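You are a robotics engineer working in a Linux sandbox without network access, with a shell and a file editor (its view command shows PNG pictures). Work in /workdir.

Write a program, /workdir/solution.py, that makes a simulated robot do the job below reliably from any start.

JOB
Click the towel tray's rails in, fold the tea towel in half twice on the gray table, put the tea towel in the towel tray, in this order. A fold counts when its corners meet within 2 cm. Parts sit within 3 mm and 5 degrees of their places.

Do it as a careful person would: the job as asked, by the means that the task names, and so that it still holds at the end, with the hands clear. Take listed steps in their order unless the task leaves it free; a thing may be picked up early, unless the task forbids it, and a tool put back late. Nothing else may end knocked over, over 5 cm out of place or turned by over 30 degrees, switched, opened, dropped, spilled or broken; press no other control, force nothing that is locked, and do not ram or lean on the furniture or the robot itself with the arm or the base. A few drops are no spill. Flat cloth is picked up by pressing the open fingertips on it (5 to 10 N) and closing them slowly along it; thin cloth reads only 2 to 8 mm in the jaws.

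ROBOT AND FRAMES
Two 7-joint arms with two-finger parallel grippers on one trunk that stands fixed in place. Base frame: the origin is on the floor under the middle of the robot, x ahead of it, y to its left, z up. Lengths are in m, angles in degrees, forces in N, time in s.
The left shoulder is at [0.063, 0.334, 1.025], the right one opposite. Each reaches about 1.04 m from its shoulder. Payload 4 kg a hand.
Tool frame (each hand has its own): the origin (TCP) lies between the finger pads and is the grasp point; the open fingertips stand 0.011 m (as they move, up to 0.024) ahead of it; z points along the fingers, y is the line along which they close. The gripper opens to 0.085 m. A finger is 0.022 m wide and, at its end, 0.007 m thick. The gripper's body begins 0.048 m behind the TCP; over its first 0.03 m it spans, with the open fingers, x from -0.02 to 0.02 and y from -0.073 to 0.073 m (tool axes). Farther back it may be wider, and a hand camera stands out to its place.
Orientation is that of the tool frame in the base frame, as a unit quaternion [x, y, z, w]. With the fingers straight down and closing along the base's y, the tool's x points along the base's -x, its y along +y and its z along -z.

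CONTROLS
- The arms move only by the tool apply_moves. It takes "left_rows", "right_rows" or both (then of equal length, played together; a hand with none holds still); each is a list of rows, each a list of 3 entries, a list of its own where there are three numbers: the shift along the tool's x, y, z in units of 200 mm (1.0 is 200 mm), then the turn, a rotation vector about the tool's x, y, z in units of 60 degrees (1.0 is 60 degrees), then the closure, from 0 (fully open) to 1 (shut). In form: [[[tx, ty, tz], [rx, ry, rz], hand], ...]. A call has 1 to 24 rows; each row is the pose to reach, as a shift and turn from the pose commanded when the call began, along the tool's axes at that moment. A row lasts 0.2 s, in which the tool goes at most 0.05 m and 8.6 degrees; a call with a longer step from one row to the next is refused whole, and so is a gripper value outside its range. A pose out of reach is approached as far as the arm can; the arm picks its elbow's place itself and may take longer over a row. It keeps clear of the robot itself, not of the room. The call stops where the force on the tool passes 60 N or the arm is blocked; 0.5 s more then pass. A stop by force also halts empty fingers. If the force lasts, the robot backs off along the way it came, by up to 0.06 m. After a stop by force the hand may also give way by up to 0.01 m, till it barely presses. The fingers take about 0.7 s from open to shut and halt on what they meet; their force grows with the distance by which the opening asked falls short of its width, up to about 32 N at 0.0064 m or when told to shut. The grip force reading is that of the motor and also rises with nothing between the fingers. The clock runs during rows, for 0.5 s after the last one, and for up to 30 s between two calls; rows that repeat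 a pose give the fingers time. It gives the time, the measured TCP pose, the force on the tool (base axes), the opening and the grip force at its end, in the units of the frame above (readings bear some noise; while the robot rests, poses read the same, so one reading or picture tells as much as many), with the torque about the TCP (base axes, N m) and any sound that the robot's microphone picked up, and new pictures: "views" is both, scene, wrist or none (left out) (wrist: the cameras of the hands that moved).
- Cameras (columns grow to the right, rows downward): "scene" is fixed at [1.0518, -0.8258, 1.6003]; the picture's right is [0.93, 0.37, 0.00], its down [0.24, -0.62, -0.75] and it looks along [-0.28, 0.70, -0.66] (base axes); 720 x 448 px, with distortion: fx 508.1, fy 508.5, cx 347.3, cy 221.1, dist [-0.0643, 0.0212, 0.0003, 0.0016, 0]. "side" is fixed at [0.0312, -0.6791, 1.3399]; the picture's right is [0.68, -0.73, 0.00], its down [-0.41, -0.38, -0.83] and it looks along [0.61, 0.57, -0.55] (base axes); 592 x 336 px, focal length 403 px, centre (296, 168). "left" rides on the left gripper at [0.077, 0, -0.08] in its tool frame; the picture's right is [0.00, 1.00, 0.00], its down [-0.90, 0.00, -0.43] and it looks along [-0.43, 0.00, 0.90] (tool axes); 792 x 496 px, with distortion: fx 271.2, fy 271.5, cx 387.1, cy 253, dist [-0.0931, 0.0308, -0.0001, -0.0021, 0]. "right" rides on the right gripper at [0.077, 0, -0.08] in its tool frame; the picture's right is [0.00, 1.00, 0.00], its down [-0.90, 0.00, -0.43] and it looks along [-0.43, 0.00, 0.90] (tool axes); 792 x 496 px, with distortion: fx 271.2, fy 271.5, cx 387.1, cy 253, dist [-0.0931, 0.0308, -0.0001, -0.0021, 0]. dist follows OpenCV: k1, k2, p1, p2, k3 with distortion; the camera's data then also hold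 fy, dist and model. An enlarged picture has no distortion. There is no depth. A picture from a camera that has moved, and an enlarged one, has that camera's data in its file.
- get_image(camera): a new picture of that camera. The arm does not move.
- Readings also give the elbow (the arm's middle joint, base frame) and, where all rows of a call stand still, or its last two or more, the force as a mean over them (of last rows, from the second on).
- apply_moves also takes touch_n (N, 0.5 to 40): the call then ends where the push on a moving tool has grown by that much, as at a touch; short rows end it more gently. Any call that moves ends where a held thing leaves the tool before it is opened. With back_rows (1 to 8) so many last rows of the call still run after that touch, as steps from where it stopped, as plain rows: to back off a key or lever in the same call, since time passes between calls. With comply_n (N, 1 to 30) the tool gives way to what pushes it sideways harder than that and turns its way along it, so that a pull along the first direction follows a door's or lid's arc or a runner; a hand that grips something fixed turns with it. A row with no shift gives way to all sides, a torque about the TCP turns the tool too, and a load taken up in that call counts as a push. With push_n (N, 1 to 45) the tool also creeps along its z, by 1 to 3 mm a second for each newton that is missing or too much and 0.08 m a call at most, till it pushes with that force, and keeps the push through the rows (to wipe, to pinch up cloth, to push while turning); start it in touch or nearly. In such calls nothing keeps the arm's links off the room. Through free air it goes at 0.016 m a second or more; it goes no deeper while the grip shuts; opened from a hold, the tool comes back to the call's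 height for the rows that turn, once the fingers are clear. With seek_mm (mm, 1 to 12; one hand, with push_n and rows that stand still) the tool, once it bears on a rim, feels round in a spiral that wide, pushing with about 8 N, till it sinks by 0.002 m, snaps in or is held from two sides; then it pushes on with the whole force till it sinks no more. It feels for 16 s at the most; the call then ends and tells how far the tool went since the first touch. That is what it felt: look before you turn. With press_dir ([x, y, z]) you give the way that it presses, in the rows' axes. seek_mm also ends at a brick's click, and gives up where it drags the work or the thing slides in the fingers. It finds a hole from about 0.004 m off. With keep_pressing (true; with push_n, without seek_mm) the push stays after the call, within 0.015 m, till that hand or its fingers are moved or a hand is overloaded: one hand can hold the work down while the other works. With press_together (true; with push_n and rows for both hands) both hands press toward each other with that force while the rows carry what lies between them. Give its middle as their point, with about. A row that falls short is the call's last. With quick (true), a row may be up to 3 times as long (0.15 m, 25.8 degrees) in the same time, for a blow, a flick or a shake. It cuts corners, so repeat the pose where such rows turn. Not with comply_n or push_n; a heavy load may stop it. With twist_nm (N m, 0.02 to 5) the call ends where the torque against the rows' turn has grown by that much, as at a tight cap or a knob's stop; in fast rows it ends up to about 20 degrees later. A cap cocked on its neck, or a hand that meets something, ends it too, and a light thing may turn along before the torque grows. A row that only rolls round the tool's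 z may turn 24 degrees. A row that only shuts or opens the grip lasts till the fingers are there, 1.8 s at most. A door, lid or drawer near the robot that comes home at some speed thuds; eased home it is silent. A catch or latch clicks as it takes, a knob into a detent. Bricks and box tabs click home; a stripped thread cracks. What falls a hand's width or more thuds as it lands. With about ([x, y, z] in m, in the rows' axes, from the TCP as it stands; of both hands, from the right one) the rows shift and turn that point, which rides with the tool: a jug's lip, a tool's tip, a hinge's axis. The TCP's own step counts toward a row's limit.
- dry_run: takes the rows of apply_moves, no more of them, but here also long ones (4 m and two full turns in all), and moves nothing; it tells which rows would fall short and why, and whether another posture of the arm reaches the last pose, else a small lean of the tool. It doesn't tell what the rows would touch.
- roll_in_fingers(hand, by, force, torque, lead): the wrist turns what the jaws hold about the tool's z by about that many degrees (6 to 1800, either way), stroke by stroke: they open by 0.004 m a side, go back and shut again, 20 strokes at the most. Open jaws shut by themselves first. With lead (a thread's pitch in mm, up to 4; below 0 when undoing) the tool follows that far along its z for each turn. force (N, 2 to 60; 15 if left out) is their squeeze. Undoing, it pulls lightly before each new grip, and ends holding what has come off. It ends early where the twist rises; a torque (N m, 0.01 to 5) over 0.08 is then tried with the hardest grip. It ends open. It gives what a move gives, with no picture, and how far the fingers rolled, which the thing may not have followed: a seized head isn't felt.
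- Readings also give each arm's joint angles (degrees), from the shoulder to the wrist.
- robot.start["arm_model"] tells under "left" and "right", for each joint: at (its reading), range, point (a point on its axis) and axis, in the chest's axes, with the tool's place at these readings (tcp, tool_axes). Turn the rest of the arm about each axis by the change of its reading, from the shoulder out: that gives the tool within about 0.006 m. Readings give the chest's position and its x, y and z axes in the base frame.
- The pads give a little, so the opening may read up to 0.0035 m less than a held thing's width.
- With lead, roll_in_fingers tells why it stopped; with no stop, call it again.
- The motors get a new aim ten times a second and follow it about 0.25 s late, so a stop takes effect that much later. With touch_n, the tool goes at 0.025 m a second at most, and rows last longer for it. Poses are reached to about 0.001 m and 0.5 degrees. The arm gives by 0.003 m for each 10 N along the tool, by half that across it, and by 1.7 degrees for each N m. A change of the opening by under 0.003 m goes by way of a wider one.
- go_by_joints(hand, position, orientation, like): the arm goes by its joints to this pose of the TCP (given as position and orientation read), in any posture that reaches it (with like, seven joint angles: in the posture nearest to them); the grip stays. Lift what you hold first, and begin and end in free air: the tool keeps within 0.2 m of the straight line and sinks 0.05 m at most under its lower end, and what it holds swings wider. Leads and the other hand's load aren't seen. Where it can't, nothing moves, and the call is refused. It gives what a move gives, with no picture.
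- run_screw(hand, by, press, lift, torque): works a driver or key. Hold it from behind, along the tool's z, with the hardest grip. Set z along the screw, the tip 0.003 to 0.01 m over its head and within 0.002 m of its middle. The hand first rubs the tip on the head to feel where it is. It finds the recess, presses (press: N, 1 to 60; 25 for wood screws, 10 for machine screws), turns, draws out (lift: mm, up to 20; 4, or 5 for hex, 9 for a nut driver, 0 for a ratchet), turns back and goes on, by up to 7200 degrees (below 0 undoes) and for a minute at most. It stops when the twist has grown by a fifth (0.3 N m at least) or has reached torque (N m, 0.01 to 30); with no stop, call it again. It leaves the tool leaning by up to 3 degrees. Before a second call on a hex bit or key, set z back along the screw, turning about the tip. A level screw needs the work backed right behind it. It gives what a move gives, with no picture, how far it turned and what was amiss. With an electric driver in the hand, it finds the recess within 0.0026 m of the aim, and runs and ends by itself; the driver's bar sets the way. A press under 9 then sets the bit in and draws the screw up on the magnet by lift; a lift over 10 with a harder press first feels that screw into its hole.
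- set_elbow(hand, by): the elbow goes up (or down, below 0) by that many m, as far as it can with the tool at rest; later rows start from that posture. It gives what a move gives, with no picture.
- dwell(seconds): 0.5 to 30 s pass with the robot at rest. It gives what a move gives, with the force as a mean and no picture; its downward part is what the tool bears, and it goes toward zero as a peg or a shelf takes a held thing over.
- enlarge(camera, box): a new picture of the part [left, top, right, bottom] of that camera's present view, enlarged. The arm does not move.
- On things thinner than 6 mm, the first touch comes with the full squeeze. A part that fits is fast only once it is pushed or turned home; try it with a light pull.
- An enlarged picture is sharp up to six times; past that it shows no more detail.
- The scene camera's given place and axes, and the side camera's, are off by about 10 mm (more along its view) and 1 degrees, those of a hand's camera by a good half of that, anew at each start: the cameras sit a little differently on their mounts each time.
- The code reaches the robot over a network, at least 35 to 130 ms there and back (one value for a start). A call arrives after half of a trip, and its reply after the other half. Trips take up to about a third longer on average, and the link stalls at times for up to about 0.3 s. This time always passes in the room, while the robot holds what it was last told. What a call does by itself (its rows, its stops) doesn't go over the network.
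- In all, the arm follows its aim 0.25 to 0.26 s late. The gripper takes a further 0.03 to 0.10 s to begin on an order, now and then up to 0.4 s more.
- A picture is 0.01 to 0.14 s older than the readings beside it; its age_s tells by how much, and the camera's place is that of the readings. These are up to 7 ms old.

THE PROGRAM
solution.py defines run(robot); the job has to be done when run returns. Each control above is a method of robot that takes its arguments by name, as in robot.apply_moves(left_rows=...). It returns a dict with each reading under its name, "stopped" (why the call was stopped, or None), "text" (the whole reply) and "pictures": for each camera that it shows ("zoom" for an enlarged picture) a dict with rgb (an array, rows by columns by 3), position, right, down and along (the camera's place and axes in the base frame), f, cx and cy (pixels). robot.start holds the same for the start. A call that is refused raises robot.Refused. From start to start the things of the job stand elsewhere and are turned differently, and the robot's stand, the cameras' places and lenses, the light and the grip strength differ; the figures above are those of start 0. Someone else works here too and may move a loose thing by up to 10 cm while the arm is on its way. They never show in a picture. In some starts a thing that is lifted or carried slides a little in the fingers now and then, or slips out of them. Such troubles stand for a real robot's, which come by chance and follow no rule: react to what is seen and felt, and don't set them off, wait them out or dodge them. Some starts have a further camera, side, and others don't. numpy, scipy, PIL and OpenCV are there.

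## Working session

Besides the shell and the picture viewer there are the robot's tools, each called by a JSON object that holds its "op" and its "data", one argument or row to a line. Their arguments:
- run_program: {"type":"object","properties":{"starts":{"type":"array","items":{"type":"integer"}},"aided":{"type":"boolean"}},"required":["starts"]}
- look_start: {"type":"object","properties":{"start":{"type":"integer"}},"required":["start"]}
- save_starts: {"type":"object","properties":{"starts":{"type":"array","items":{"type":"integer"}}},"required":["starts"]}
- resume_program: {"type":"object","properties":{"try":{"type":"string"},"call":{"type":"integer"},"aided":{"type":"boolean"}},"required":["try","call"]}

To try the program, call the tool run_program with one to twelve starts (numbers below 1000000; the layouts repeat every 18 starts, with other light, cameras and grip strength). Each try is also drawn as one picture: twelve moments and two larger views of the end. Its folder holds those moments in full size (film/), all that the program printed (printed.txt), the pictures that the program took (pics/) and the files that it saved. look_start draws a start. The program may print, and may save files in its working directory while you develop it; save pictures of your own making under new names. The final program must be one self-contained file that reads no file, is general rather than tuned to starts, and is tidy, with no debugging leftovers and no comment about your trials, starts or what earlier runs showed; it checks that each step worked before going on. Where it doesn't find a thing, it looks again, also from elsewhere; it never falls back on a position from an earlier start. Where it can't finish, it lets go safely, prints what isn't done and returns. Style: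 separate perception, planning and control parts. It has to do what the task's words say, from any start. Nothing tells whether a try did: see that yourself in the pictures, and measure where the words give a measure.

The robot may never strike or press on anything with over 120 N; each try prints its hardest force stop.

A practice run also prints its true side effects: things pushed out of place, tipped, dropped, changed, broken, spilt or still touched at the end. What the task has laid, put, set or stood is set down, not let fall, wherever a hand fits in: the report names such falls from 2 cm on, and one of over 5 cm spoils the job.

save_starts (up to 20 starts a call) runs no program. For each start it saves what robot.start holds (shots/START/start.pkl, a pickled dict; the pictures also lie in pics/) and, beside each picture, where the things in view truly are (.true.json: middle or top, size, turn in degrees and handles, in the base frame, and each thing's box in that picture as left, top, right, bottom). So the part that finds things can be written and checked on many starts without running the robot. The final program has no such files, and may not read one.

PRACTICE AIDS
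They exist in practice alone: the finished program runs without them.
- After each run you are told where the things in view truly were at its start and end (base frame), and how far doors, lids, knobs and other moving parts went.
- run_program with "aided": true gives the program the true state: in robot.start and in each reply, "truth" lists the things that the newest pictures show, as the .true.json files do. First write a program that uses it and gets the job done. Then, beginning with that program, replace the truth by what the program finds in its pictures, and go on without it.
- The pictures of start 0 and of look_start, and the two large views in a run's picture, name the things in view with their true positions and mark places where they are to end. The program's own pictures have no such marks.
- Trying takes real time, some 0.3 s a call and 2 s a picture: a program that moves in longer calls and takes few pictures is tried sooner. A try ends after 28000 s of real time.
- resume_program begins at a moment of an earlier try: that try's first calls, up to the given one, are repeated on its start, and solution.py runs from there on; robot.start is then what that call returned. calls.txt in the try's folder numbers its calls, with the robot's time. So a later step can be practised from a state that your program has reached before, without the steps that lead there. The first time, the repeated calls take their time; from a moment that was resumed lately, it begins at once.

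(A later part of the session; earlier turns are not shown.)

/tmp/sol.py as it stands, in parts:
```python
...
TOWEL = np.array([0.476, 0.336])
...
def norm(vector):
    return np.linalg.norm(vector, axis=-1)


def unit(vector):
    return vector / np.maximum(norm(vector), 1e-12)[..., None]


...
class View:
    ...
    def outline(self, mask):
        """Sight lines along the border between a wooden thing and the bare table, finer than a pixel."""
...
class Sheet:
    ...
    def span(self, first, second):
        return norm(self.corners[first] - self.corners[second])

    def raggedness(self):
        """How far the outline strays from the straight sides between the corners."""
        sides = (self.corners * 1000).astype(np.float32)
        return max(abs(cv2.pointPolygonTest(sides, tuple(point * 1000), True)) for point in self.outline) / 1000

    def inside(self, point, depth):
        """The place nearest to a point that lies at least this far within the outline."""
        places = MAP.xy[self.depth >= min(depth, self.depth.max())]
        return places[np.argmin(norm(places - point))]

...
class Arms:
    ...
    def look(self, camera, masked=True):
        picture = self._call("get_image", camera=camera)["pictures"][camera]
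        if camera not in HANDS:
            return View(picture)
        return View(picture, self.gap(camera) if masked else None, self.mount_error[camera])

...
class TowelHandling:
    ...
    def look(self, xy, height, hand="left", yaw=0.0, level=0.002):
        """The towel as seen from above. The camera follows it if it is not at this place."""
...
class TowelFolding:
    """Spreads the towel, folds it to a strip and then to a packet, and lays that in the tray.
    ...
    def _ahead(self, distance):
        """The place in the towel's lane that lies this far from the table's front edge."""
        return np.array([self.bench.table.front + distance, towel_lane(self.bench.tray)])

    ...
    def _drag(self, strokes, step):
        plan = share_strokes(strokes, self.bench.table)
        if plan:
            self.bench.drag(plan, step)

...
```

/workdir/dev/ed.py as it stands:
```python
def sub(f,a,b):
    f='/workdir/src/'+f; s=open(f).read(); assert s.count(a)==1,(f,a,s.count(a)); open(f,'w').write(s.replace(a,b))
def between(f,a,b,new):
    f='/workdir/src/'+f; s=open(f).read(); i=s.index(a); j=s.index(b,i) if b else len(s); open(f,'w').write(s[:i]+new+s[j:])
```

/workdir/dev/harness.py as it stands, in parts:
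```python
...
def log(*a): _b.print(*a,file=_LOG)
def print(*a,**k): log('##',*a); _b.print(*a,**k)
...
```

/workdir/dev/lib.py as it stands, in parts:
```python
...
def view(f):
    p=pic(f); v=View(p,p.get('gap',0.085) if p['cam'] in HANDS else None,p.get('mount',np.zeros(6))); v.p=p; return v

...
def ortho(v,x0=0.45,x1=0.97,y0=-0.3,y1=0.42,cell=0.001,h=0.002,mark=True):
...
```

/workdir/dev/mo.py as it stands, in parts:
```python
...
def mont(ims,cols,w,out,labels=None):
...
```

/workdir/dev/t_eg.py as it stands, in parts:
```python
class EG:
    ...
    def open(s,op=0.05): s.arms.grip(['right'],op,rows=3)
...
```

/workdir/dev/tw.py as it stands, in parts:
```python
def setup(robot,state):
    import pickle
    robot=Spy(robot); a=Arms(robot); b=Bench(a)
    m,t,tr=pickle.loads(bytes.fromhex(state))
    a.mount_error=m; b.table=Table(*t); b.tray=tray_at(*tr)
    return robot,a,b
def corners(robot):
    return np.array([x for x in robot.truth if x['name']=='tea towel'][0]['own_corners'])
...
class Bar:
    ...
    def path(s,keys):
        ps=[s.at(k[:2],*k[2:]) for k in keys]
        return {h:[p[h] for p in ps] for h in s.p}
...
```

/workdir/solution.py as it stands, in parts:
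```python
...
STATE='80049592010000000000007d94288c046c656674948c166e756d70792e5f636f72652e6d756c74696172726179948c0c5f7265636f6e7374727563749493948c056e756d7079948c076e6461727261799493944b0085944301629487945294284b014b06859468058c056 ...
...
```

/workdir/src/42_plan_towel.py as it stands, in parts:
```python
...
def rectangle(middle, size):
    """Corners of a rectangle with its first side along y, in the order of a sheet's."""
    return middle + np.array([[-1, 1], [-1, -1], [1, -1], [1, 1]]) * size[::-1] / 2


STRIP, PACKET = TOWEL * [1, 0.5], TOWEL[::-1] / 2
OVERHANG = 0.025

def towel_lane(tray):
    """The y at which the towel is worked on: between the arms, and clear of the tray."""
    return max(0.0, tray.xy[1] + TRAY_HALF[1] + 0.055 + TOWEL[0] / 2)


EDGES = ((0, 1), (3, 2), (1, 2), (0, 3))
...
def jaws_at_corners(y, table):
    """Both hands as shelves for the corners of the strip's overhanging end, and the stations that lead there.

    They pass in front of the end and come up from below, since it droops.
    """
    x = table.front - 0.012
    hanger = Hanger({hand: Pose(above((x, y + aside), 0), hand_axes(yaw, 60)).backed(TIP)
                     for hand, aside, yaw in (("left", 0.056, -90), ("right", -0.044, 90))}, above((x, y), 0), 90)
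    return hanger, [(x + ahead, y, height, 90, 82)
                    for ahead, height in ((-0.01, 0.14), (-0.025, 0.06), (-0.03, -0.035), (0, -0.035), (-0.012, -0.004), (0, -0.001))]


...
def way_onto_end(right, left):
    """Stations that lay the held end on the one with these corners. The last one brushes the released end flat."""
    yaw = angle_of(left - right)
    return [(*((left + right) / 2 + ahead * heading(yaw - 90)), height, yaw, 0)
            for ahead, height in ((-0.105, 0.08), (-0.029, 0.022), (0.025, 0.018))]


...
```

```bash
cd /workdir && ./tws 073_start15; ./lg 073_start15 . 250 | sed -n 25,40p
```

```text
073_start15 
  p2 f1 [0.478 0.476 0.17  0.173 0.506 0.507] rag 0.004 gap 6 
  p8 f1 [0.478 0.485 0.172 0.175 0.513 0.511] rag 0.005 gap 7 
  p17 f1 [0.172 0.175 0.463 0.468 0.498 0.496] rag 0.005 gap 7 
     JAWS[0.01,0.0113] true [[944,109,743],[472,104,738],[471,101,737],[941,104,741]] 
     far[[0.767,-0.055],[0.762,0.114]][[0.764,-0.052],[0.767,0.121]] true [[764,115,743],[521,103,987],[520,93,990],[761,110,741]] 
  p38 f2 [0.175 0.175 0.239 0.244 0.298 0.299] rag 0.007 gap 7 [[2,1,-4],[0,0,0],[3,-5,0],[-1,-4,-6]] 
  p45 f2 [0.176 0.176 0.242 0.245 0.3   0.301] rag 0.009 gap 7 [[2,1,-4],[0,0,0],[2,-5,0],[-1,-4,-6]] 
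  p68 f2 [0.171 0.166 0.235 0.227 0.28  0.293] rag 0.009 gap 10 [[-8,-4,2],[0,0,0],[0,1,-2],[-4,-7,3]]  
22 t=732/91  L [0.4775,0.0982,0.7655] F[-0.1,-0.2,0.0] g0.0503 | R [0.4767,-0.0371,0.766] F[-0.1,-0.2,0.0] g0.0504 
23 t=735/100  L [0.4722,0.1023,0.7413] F[0.1,-0.1,3.7] g0.01 | R [0.4708,-0.0404,0.7411] F[0.0,-0.5,-0.6] g0.0113 
24 get_image left towel [[0.944,0.109,0.743],[0.472,0.104,0.738],[0.471,0.101,0.737],[0.941,0.104,0.741]] open 0.52 top 0.749 
JAWS [0.01,0.0113]
25 t=740/126  L [0.4658,0.1018,0.9862] F[-0.6,0.0,-1.0] g0.0032 | R [0.4652,-0.0406,0.9866] F[0.6,0.2,-0.4] g0.0031 
26 t=742/131  L [0.5202,0.1013,0.9866] F[0.1,0.2,-0.6] g0.0032 | R [0.5192,-0.0404,0.9876] F[0.1,-0.8,-1.0] g0.0031 
27 get_image left towel [[0.764,0.115,0.743],[0.521,0.103,0.987],[0.52,0.093,0.99],[0.761,0.11,0.741]] open 0.28 top 0.99 
28 get_image right 
far [[0.767,-0.055],[0.762,0.114]] [[0.764,-0.052],[0.767,0.121]]
29 t=748/153  L [0.7378,0.1099,0.7735] F[-0.1,-1.3,0.9] g0.0032 | R [0.737,-0.0315,0.7736] F[-0.4,-0.2,0.5] g0.0031 
30 t=750/158  L [0.7386,0.1099,0.7739] F[-0.8,0.8,0.3] g0.0279 | R [0.7366,-0.0313,0.7728] F[-0.6,0.4,-0.4] g0.0283 
31 t=752/163  L [0.7901,0.1101,0.7694] F[-1.2,-0.1,0.6] g0.0279 | R [0.7881,-0.0316,0.7689] F[0.0,-0.3,-0.1] g0.0283 
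32 t=753/165  L [0.7833,0.1616,0.7999] F[0.4,0.1,-0.2] g0.0279 | R [0.7821,-0.0836,0.7989] F[-0.2,-0.8,-0.8] g0.0283 
33 t=755/166  L [0.7835,0.1622,0.8785] F[0.6,0.8,0.5] g0.0279 | R [0.7829,-0.0827,0.8785] F[0.1,0.8,-0.4] g0.0283 
34 t=758/167  L [0.7204,0.1999,1.0808] F[-1.1,-0.6,-0.4] g0.0279 | R [0.7203,-0.1997,1.0801] F[0.1,1.1,0.0] g0.0283 
35 t=764/170  L [0.5799,0.33,1.0393] F[-0.3,1.2,-0.1] g0.0279 
```

```bash
cd /workdir && PYTHONPATH=dev python3 - <<'E'
from ed import *
sub('42_plan_towel.py','OVERHANG = 0.025','OVERHANG = 0.026')
sub('42_plan_towel.py','x = table.front - 0.012','x = table.front - 0.015')
sub('42_plan_towel.py','(-0.029, 0.022), (0.025, 0.018))','(-0.027, 0.022), (0.025, 0.018))')
E
./tws 061_start{0,5,7,9,10,11,12,13,14,15,16,17} | grep -B1 " f0 " | grep -v "^--" | cut -c1-200; grep -E "^(sheet 0|pull|## )|get_image left towel" runs/061_start9/log.txt | sed 's/.*open \([0-9.]*\) top \([0-9.]*\).*/o\1 t\2/; s/sheet 0 .*\]\] //' | paste -sd' ' | sed 's/pull/\n/g' | cut -c1-120 | tail -36
```

```text
  01 32 12 01 03s 01 32 12 01 32 12s 32 01 32 12s 32 01
  p354 f0 [0.48  0.474 0.341 0.34  0.588 0.584] rag 0.005 open 1.0 
  01 32 12 01 32 12s 32 01 12 32 02 03s 32 01 32 03s 32 01 32
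  p403 f0 [0.469 0.462 0.331 0.339 0.569 0.578] rag 0.013 open 0.97 
  01 32 12 01s 12 03 32 12 13
  p302 f0 [0.476 0.475 0.341 0.335 0.582 0.585] rag 0.007 open 0.98 
  01 32 12 01 03s 01 32 01 12s 32 01 12 32 03s 32 01 32 12s 32 01 32 12s 32 01 32 03s 32 01 32 12s 32 01 32 03s 32 01 32 03s 32 01 32 12s 32 01 32 12s 01 32
  p574 f0 [0.48  0.474 0.338 0.339 0.586 0.585] rag 0.008 open 0.99 
  01 32 12 01 03s 01 32 12s 32 01 32 12s 32 01
  p330 f0 [0.481 0.471 0.341 0.341 0.591 0.58 ] rag 0.006 open 0.99 
  32 01 12 32 12s 32 01
  p664 f0 [0.481 0.475 0.343 0.339 0.587 0.587] rag 0.007 open 0.98 
  01 32 12 01 03s 01 32 01 12s 32 01 32 12s 01 32 03s 32 01 32 12s 32 01 32 03s 32 01 32 12s 32 01 32 03s 32 01 32 03s 32 01 32 12s 32 01 32 12s 01
  p539 f0 [0.476 0.467 0.339 0.339 0.576 0.586] rag 0.008 open 0.99 
  01 32 12 01 32 03s 32 01 32 12s 32 01 32 03s 32 01
  p346 f0 [0.477 0.471 0.338 0.34  0.581 0.585] rag 0.007 open 0.98 
  01 32 12 01 03s 01 32 12 01 32 12s 32 01
  p334 f0 [0.479 0.472 0.343 0.341 0.587 0.584] rag 0.006 open 0.99 
  01 32
  p257 f0 [0.473 0.48  0.333 0.336 0.586 0.578] rag 0.007 open 0.98 
  01 32 12 01 03s 01 32 12 12s 32 01 32 12s 32 01 32 03s 32 01 32 12s 01
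  p388 f0 [0.479 0.468 0.341 0.339 0.583 0.584] rag 0.005 open 0.99 
  ## Towel: the towel would not lie flat; looking again. 32 01 12 32 01 32 01 32 01 32 01 32 01 32 01 32 01 32 02 01 32 01 32 01 32 01 
  p630 f0 [0.235 0.346 0.385 0.417 0.534 0.443] rag 0.026 open 0.71
  01 32 12 01 32 03s 01 32 12s 32 01 02 13 32 12s 32 01 32 03s 32 01 32 03s 32 01 32 32 03s 32 01 32 12s 01 32
  p462 f0 [0.475 0.478 0.337 0.338 0.584 0.584] rag 0.006 open 0.99 
 (3, 2) o0.92 t0.756 [0.456 0.449 0.323 0.338 0.567 0.554] rag 0.017 
 ('sweep', (0, 3)) o0.56 t0.778 [0.281 0.277 0.32  0.339 0.438 0.425] rag 0.019 
 (3, 2) o0.9 t0.763 [0.424 0.448 0.323 0.337 0.55  0.544] rag 0.016 
 (0, 1) o0.93 t0.759 [0.465 0.441 0.324 0.339 0.561 0.561] rag 0.018 
 (3, 2) o0.92 t0.759 [0.461 0.437 0.326 0.34  0.55  0.567] rag 0.013 
 ('sweep', (1, 2)) o0.58 t0.77 [0.307 0.262 0.322 0.34  0.429 0.443] rag 0.032 
 (3, 2) o0.85 t0.767 [0.406 0.442 0.315 0.34  0.545 0.525] rag 0.033 
 (0, 1) o0.94 t0.757 [0.481 0.439 0.327 0.341 0.557 0.579] rag 0.024 
 (3, 2) o0.93 t0.757 [0.459 0.447 0.327 0.339 0.558 0.566] rag 0.015 
 ('sweep', (1, 2)) o0.56 t0.77 [0.3   0.264 0.325 0.341 0.432 0.44 ] rag 0.030 
 (3, 2) o0.77 t0.771 [0.344 0.439 0.308 0.338 0.545 0.46 ] rag 0.022 
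 (0, 1) o0.94 t0.763 [0.484 0.44  0.336 0.34  0.563 0.58 ] rag 0.022 
 (3, 2) o0.93 t0.763 [0.475 0.438 0.337 0.338 0.554 0.58 ] rag 0.017 
 ('sweep', (0, 3)) ## Towel: the towel would not lie flat; looking again. o0.56 t0.769 [0.296 0.259 0.336 0.338 0.429 0.
 (3, 2) o0.85 t0.766 [0.396 0.446 0.33  0.339 0.516 0.557] rag 0.018 
 (0, 1) o0.94 t0.763 [0.48  0.439 0.335 0.338 0.561 0.578] rag 0.019 
 (3, 2) o0.93 t0.763 [0.473 0.447 0.333 0.338 0.561 0.577] rag 0.020 
 ('sweep', (1, 2)) o0.57 t0.77 [0.287 0.261 0.337 0.341 0.428 0.443] rag 0.013 
 (3, 2) o0.82 t0.768 [0.37  0.443 0.327 0.338 0.547 0.5  ] rag 0.023 
 (0, 1) o0.94 t0.76 [0.482 0.435 0.34  0.339 0.555 0.584] rag 0.013 
 (3, 2) o0.93 t0.764 [0.468 0.44  0.331 0.338 0.563 0.564] rag 0.022 
 ('sweep', (0, 3)) o0.58 t0.777 [0.298 0.272 0.333 0.338 0.441 0.439] rag 0.022 
 (3, 2) o0.87 t0.765 [0.401 0.448 0.335 0.337 0.532 0.549] rag 0.024 
 (0, 1) o0.95 t0.762 [0.483 0.439 0.334 0.34  0.566 0.575] rag 0.020 
 (3, 2) o0.94 t0.763 [0.47  0.445 0.333 0.339 0.561 0.573] rag 0.018 
 ('sweep', (0, 3)) o0.57 t0.77 [0.294 0.269 0.335 0.341 0.438 0.441] rag 0.019 
 (3, 2) o0.86 t0.767 [0.401 0.447 0.331 0.337 0.528 0.551] rag 0.022 
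 (0, 1) o0.95 t0.762 [0.483 0.438 0.336 0.339 0.566 0.575] rag 0.019 
 (3, 2) o0.93 t0.763 [0.472 0.441 0.331 0.338 0.564 0.569] rag 0.020 
 ('sweep', (1, 2)) o0.57 t0.77 [0.282 0.258 0.335 0.338 0.424 0.439] rag 0.014 
 (3, 2) o0.82 t0.769 [0.355 0.446 0.334 0.336 0.546 0.492] rag 0.032 
 (0, 1) o0.94 t0.759 [0.482 0.436 0.342 0.341 0.56  0.583] rag 0.013 
 (3, 2) o0.95 t0.76 [0.475 0.441 0.336 0.338 0.56  0.577] rag 0.017 
 ('sweep', (1, 2)) o0.61 t0.77 [0.289 0.294 0.343 0.339 0.451 0.446] rag 0.008 
 (0, 1) o0.98 t0.753 [0.482 0.452 0.343 0.341 0.58  0.578] rag 0.010 
 (3, 2) o0.99 t0.747 [0.48  0.474 0.338 0.339 0.586 0.585] rag 0.008 o0.5 t0.757 o0.44 t0.783 o0.4 t0.788 o0.35 t0.832 #
```

```bash
cd /workdir && cat > sp <<'E'
#!/usr/bin/env python
# sp cols width RUN:i,j,k ... : the i-th spreading looks of runs
import sys,re; sys.path.insert(0,'/workdir/dev')
from lib import *
ims=[];names=[]
for a in sys.argv[3:]:
    r,n=a.split(':'); L=open(f'/workdir/runs/{r}/log.txt').read().split('\n'); ks=[int(L[i-1].split()[0]) for i,l in enumerate(L) if l.startswith('sheet 0')]
    for i in (range(len(ks)) if n=='' else map(int,n.split(','))):
        v=view(glob.glob(f'/workdir/runs/{r}/p{ks[i]:03d}_*.pkl')[0]); ims.append(ortho(v,0.42,0.95,-0.32,0.38)); names.append(f'{r[4:]}:{i} p{ks[i]}')
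mo.mont(ims,int(sys.argv[1]),int(sys.argv[2]),'/workdir/v/m.png',names)
E
chmod +x sp; ./sp 5 400 061_start9:0,1,2,3,4,5,7,8,9,13 061_start12:0,1,2,4,8 061_start17:0,1,2,5,8
```

```text
(no output)
```

View /workdir/v/m.png

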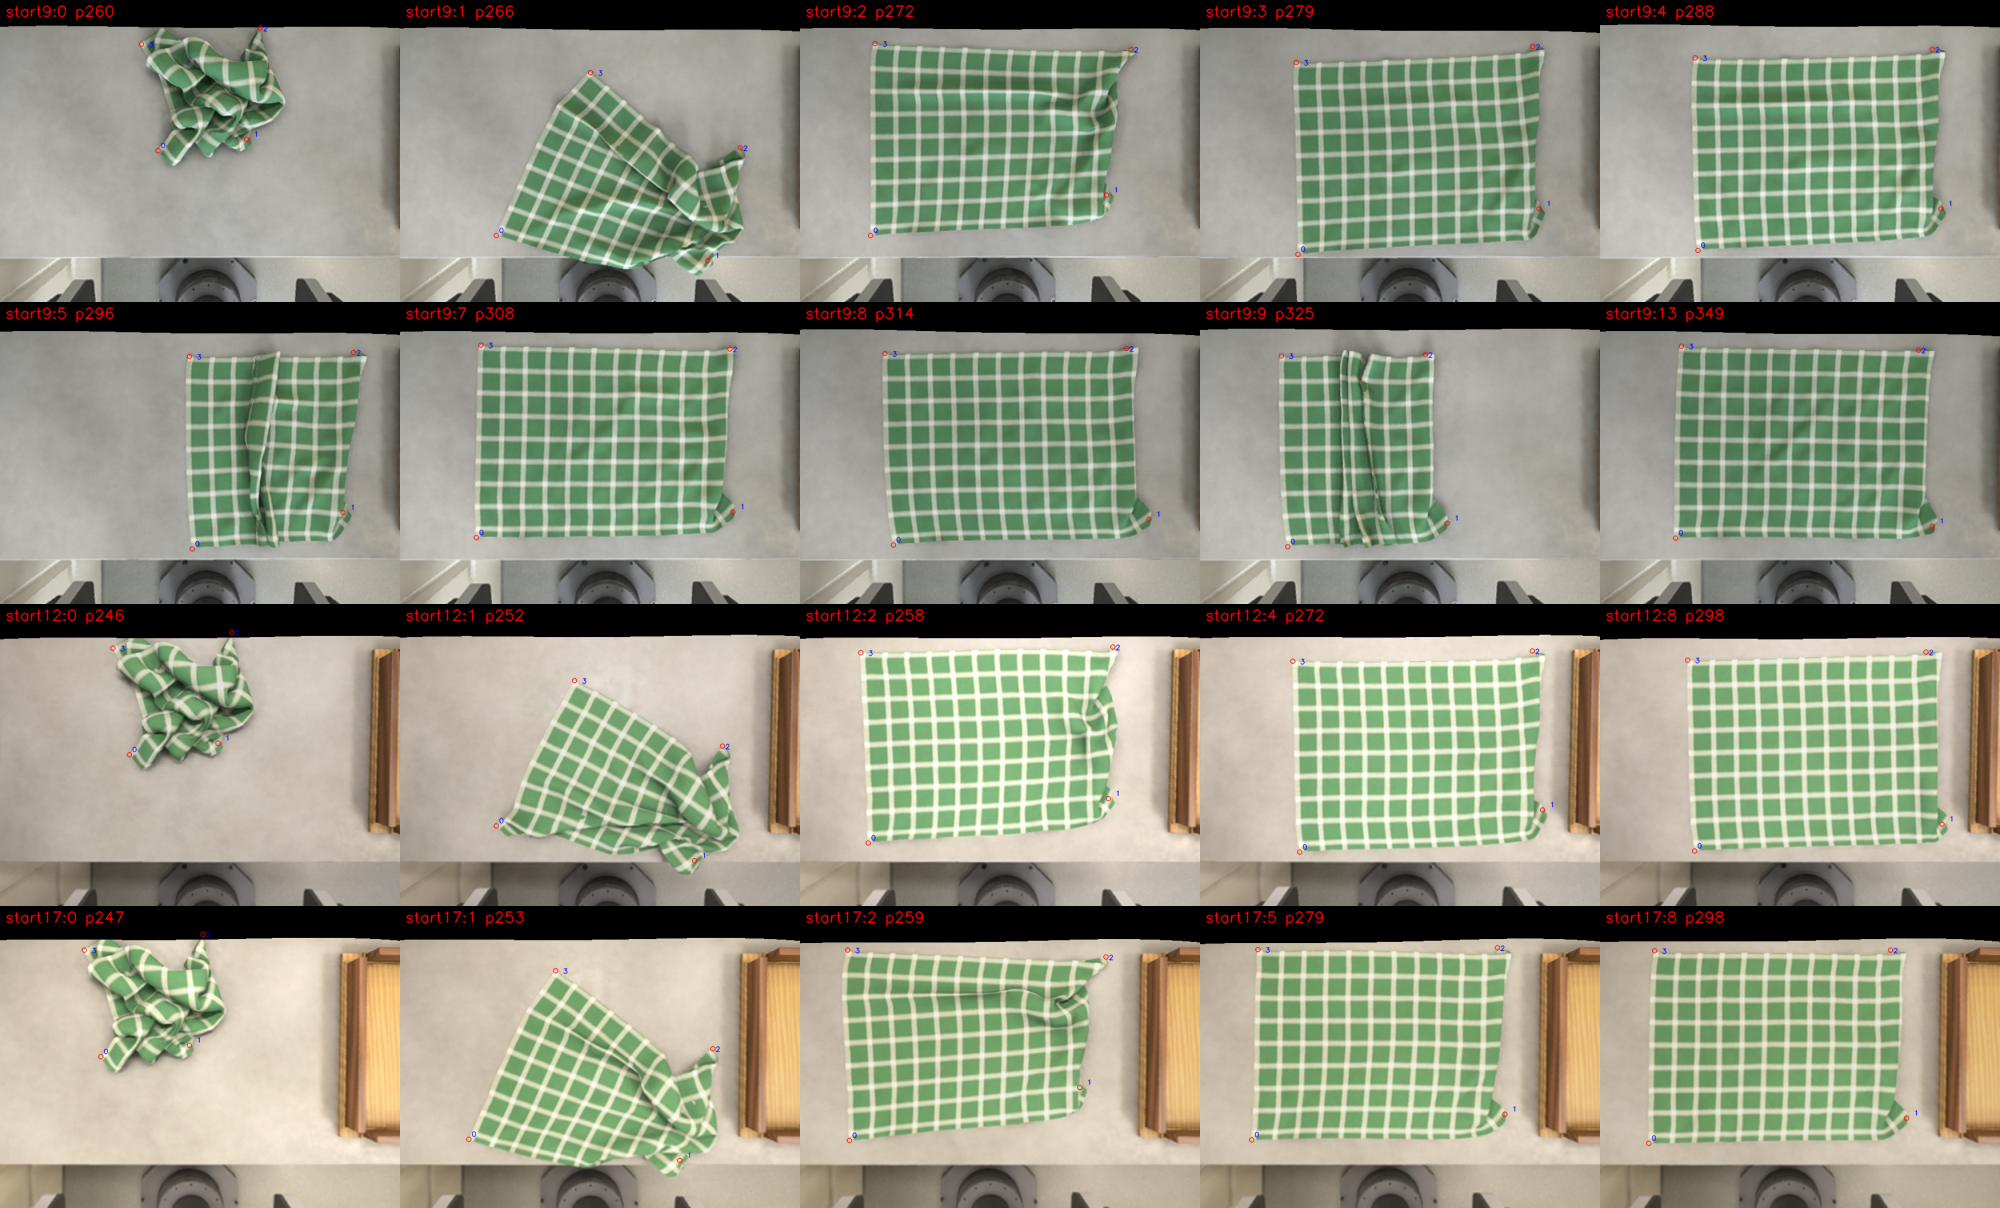

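```bash
cd /workdir && cat > dev/t_tug.py <<'E'
def tug(t,sheet,goal,pair,inset=0.007,extra=0.006):
    st=[]
    for c,o in (pair,pair[::-1]):
        u=unit(goal[c]-goal[o]); near=sheet.outline[norm(sheet.outline-sheet.corners[c])<0.07]
        out=unit(goal[c]-goal.mean(0)-u*((goal[c]-goal.mean(0))@u))
        tip=near[np.argmax(near@(u+0.15*out))]; start=sheet.inside(tip,inset)
        end=goal[c]-out*0.012-u*(inset-extra); st.append((start,end))
    log('tug',st); t._drag(st,0.012)
def see(t):
    s=t.hands.look(t._ahead(0.213),0.43); print(np.array([s.span(*p) for p in EDGES]).round(3),round(s.raggedness(),3),[x['lies_open'] for x in t.arms.robot.truth if x['name']=='tea towel']); return s
def run(robot):
    robot,arms,bench=setup(robot,STATE); t=TowelFolding(bench); goal=rectangle(t._ahead(0.203),TOWEL)
    for pair in ((0,1),(0,1),(1,2),(3,2),(0,1)):
        tug(t,see(t),goal,pair)
    see(t)
E
./mkt 061_start9 < dev/t_tug.py
```

```text
(no output)
```

{"op": "resume_program", "data": {
  "try": "061_start9",
  "call": 288,
  "aided": true
}}

```text
start 9: the program crashed; ended at 607 s after 28 calls; force stops 0; side effects: none; picture: runs/074_start9/film.png
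truly, at the start (base frame, m): long rail middle [0.663, 0.345, 0.757], turned -95.0 degrees; long rail middle [0.735, 0.421, 0.757], turned -104.0 degrees; short rail middle [0.651, 0.189, 0.757], turned -161.0 degrees; short rail middle [0.766, -0.289, 0.757], turned 180.0 degrees; tea towel middle [0.777, 0.004, 0.758], its own corners [[0.686, 0.104, 0.741], [0.706, -0.051, 0.741], [0.901, -0.075, 0.742], [0.873, 0.133, 0.742]], 23% lying open; gray table top [0.845, -0.075, 0.74], turned -90.0 degrees; towel tray top [0.71, -0.45, 0.749], turned -90.0 degrees; towel tray middle [0.71, -0.45, 0.747], turned -90.0 degrees; door lever middle [0.339, 0.522, 1.021], turned to -0.0 degrees (shut 0.0, open 40.0)
truly, at the end (base frame, m): long rail middle [0.705, -0.579, 0.766], turned 90.0 degrees; long rail middle [0.706, -0.329, 0.766], turned 90.0 degrees; short rail middle [0.855, -0.454, 0.766], turned 90.0 degrees; short rail middle [0.555, -0.453, 0.766], turned 90.0 degrees; tea towel middle [0.681, -0.036, 0.742], its own corners [[0.492, 0.178, 0.741], [0.57, -0.276, 0.741], [0.871, -0.204, 0.741], [0.827, 0.207, 0.741]], 92% lying open; gray table top [0.845, -0.075, 0.74], turned -90.0 degrees; towel tray top [0.705, -0.454, 0.749], turned -90.0 degrees; towel tray middle [0.705, -0.454, 0.747], turned -90.0 degrees; towel tray leaflet middle [1.048, 0.054, 0.873], turned -99.0 degrees
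truly, parts that move: door lever turns from 0 (shut) to 40 (open) degrees: -0 at the start, -0 to -0 on the way, -0 at the end
[0.411 0.445 0.324 0.339] 0.021 [0.88]
[0.466 0.436 0.307 0.341] 0.024 [0.91]
[0.466 0.446 0.312 0.336] 0.024 [0.92]
Traceback (most recent call last):
  File "solution.py", line 2232, in run
    tug(t,see(t),goal,pair)
    ~~~^^^^^^^^^^^^^^^^^^^^
  File "solution.py", line 2226, in tug
    log('tug',st); t._drag(st,0.012)
                   ~~~~~~~^^^^^^^^^^
  File "solution.py", line 1921, in _drag
    self.bench.drag(plan, step)
    ~~~~~~~~~~~~~~~^^^^^^^^^^^^
  File "solution.py", line 1361, in drag
    arms.rise(strokes)
    ~~~~~~~~~^^^^^^^^^
  File "solution.py", line 1269, in rise
    self.withdraw({hand: self.aim[hand].raised(height) for hand in hands})
    ~~~~~~~~~~~~~^^^^^^^^^^^^^^^^^^^^^^^^^^^^^^^^^^^^^^^^^^^^^^^^^^^^^^^^^
  File "solution.py", line 1266, in withdraw
    self.move(paths, step=0.02)
    ~~~~~~~~~^^^^^^^^^^^^^^^^^^
  File "solution.py", line 1236, in move
    raise Trouble(self.reading["stopped"] or "a pose was out of reach")
<run_path>.Trouble: a pose was out of reach
```

```bash
cd /workdir; grep tug runs/074_start9/log.txt | sed 's/array//g'; ./sp 3 600 074_start9:
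```

```text
tug [(([0.538, 0.206]), ([0.545, 0.237])), (([ 0.572, -0.218]), ([ 0.545, -0.237]))]
tug [(([0.544, 0.228]), ([0.545, 0.237])), (([ 0.554, -0.232]), ([ 0.545, -0.237]))]
tug [(([ 0.532, -0.17 ]), ([ 0.534, -0.226])), (([ 0.844, -0.206]), ([ 0.868, -0.226]))]
```

View /workdir/v/m.png

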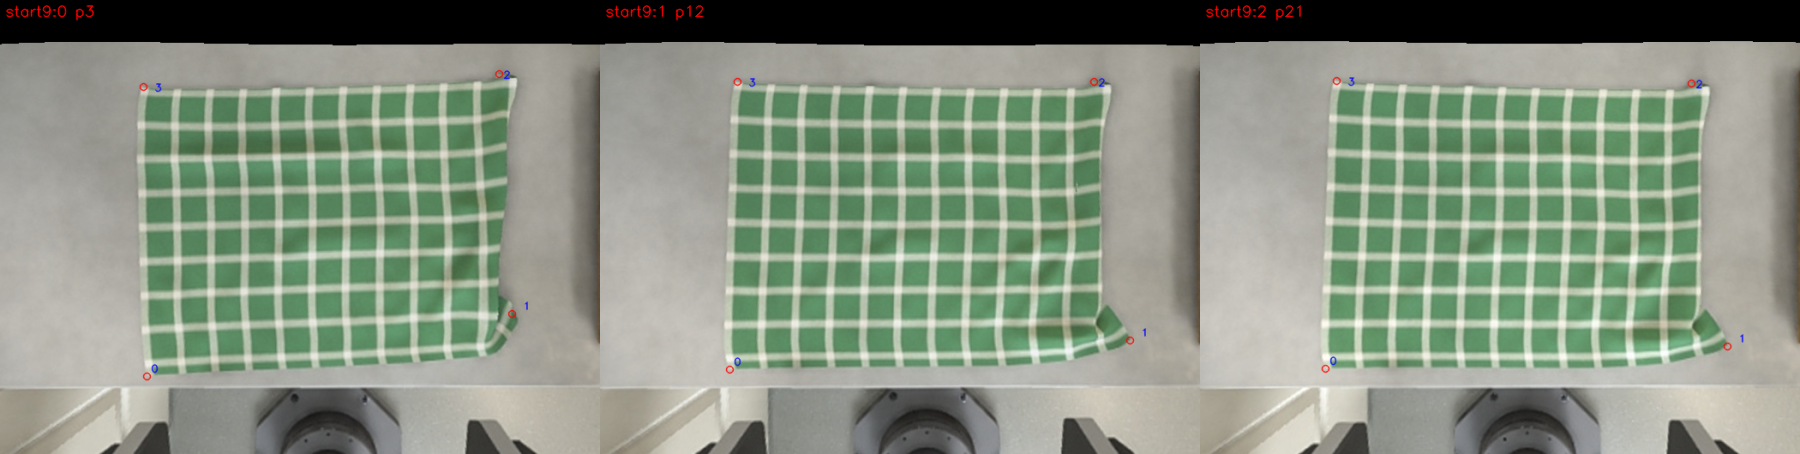

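```bash
cd /workdir && tail -7 runs/074_start9/log.txt | sed 's/, /,/g' | cut -c1-420; PYTHONPATH=dev python3 - <<'E'
from ed import *
between('../dev/t_tug.py','def tug','def see','''def tug(t,sheet,goal,pair,inset=0.007,extra=0.008):
    st=[]
    for c,o in (pair,pair[::-1]):
        u=unit(goal[c]-goal[o]); near=sheet.outline[norm(sheet.outline-sheet.corners[c])<0.07]
        inward = unit(unit(goal[c - 1] - goal[c]) + unit(goal[c - 3] - goal[c]))
        tip=near[np.argmax(norm(near-sheet.middle))]; start=sheet.inside(tip,inset)
        end=goal[c]+inward*norm(start-tip)+u*extra; st.append((start,end))
    log('tug',st); t._drag(st,0.012)
''')
sub('../dev/t_tug.py','((0,1),(0,1),(1,2),(3,2),(0,1))','((0,1),(1,2),(3,2),(0,1),(1,2))')
sub('42_plan_towel.py','return max(0.0, tray','return max(0.02, tray')
E
./mkt 061_start9 < dev/t_tug.py
```

```text
22 t=595/507 {'by': 0.2} L [0.6088,0.0004,1.0785] F[0.4,1.0,0.0] g0.0852 J[30,44,-9,35,12,93,-35] ['left hand out of reach,approached as far as the arm can: row 1']
23 t=600/512  L [0.5341,-0.1699,0.8237] F[-0.3,-0.4,0.3] g0.0 J[36,51,-18,75,24,34,-15] | R [0.8455,-0.2071,0.8261] F[0.1,0.4,-0.1] g0.0 J[18,66,32,43,-35,55,13] 
24 t=601/514 {'by': 0.2} L [0.5342,-0.1696,0.8241] F[-0.3,0.2,-0.6] g0.0 J[40,50,-11,75,14,33,-8] ['left hand out of reach,approached as far as the arm can: row 1']
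25 t=602/517  L [0.5321,-0.17,0.771] F[0.5,-0.1,-0.6] g0.0 J[41,54,-9,77,15,26,-9] | R [0.8435,-0.2068,0.7701] F[-0.3,0.0,-0.3] g0.0 J[19,69,32,46,-38,49,16] 
26 t=605/524 {'push_n': 5.5} L [0.536,-0.2263,0.7673] F[-0.2,0.9,6.5] g0.0 J[45,60,-8,66,14,32,-10] | R [0.8693,-0.2247,0.7677] F[-1.7,1.4,5.8] g0.0 J[15,73,32,36,-37,53,14] 
27 t=606/526  L [0.5349,-0.2259,0.7818] F[0.2,0.1,0.2] g0.0 J[44,58,-10,65,15,34,-11] | R [0.8696,-0.2265,0.7962] F[0.2,0.1,0.1] g0.0 J[15,72,33,34,-36,57,13] ['left hand out of reach,approached as far as the arm can: row 2 (row 2: the arm would meet the other arm; short by 0.013 m and 0.0 degrees)']
28 t=607/527  L [0.5349,-0.2259,0.7869] F[-0.2,-0.5,0.4] g0.0 J[44,58,-10,65,15,35,-11] | R [0.8691,-0.2248,0.8066] F[0.0,-1.0,0.8] g0.0 J[15,71,33,34,-36,58,13] ['left hand out of reach,approached as far as the arm can: row 1 (row 1: the arm would meet the other arm; short by 0.013 m and 0.0 degrees)']
```

{"op": "resume_program", "data": {
  "try": "061_start9",
  "call": 288,
  "aided": true
}}

```text
start 9: the program ran to its end; ended at 643 s after 41 calls; force stops 0; side effects: none; picture: runs/075_start9/film.png
truly, at the start (base frame, m): long rail middle [0.663, 0.345, 0.757], turned -95.0 degrees; long rail middle [0.735, 0.421, 0.757], turned -104.0 degrees; short rail middle [0.651, 0.189, 0.757], turned -161.0 degrees; short rail middle [0.766, -0.289, 0.757], turned 180.0 degrees; tea towel middle [0.777, 0.004, 0.758], its own corners [[0.686, 0.104, 0.741], [0.706, -0.051, 0.741], [0.901, -0.075, 0.742], [0.873, 0.133, 0.742]], 23% lying open; gray table top [0.845, -0.075, 0.74], turned -90.0 degrees; towel tray top [0.71, -0.45, 0.749], turned -90.0 degrees; towel tray middle [0.71, -0.45, 0.747],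 turned -90.0 degrees; door lever middle [0.339, 0.522, 1.021], turned to -0.0 degrees (shut 0.0, open 40.0)
truly, at the end (base frame, m): long rail middle [0.705, -0.579, 0.766], turned 90.0 degrees; long rail middle [0.706, -0.329, 0.766], turned 90.0 degrees; short rail middle [0.855, -0.454, 0.766], turned 90.0 degrees; short rail middle [0.555, -0.453, 0.766], turned 90.0 degrees; tea towel middle [0.703, -0.007, 0.742], its own corners [[0.533, 0.23, 0.741], [0.544, -0.243, 0.741], [0.865, -0.193, 0.741], [0.87, 0.224, 0.741]], 93% lying open; gray table top [0.845, -0.075, 0.74], turned -90.0 degrees; towel tray top [0.705, -0.454, 0.749], turned -90.0 degrees; towel tray middle [0.705, -0.454, 0.747], turned -90.0 degrees
truly, parts that move: door lever turns from 0 (shut) to 40 (open) degrees: -0 at the start, -0 to -0 on the way, -0 at the end
[0.414 0.444 0.321 0.34 ] 0.02 [0.88]
[0.476 0.446 0.306 0.34 ] 0.033 [0.92]
[0.472 0.443 0.33  0.337] 0.02 [0.93]
[0.47  0.447 0.319 0.339] 0.022 [0.93]
[0.482 0.444 0.33  0.34 ] 0.021 [0.95]
[0.475 0.447 0.333 0.338] 0.022 [0.93]
```

```bash
cd /workdir && grep tug runs/075_start9/log.txt | sed 's/array//g'; ./sp 3 600 075_start9:
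```

```text
tug [(([0.518, 0.202]), ([0.5375, 0.2615])), (([ 0.57 , -0.218]), ([ 0.5375, -0.2215]))]
tug [(([ 0.55 , -0.226]), ([ 0.5301, -0.2129])), (([ 0.84, -0.21]), ([ 0.8725, -0.2135]))]
tug [(([0.852, 0.216]), ([0.8639, 0.2609])), (([ 0.866, -0.208]), ([ 0.8645, -0.2215]))]
tug [(([0.548, 0.22 ]), ([0.5381, 0.2609])), (([ 0.56 , -0.234]), ([ 0.5375, -0.2215]))]
tug [(([ 0.54 , -0.216]), ([ 0.5301, -0.2129])), (([ 0.852, -0.192]), ([ 0.8725, -0.2135]))]
```

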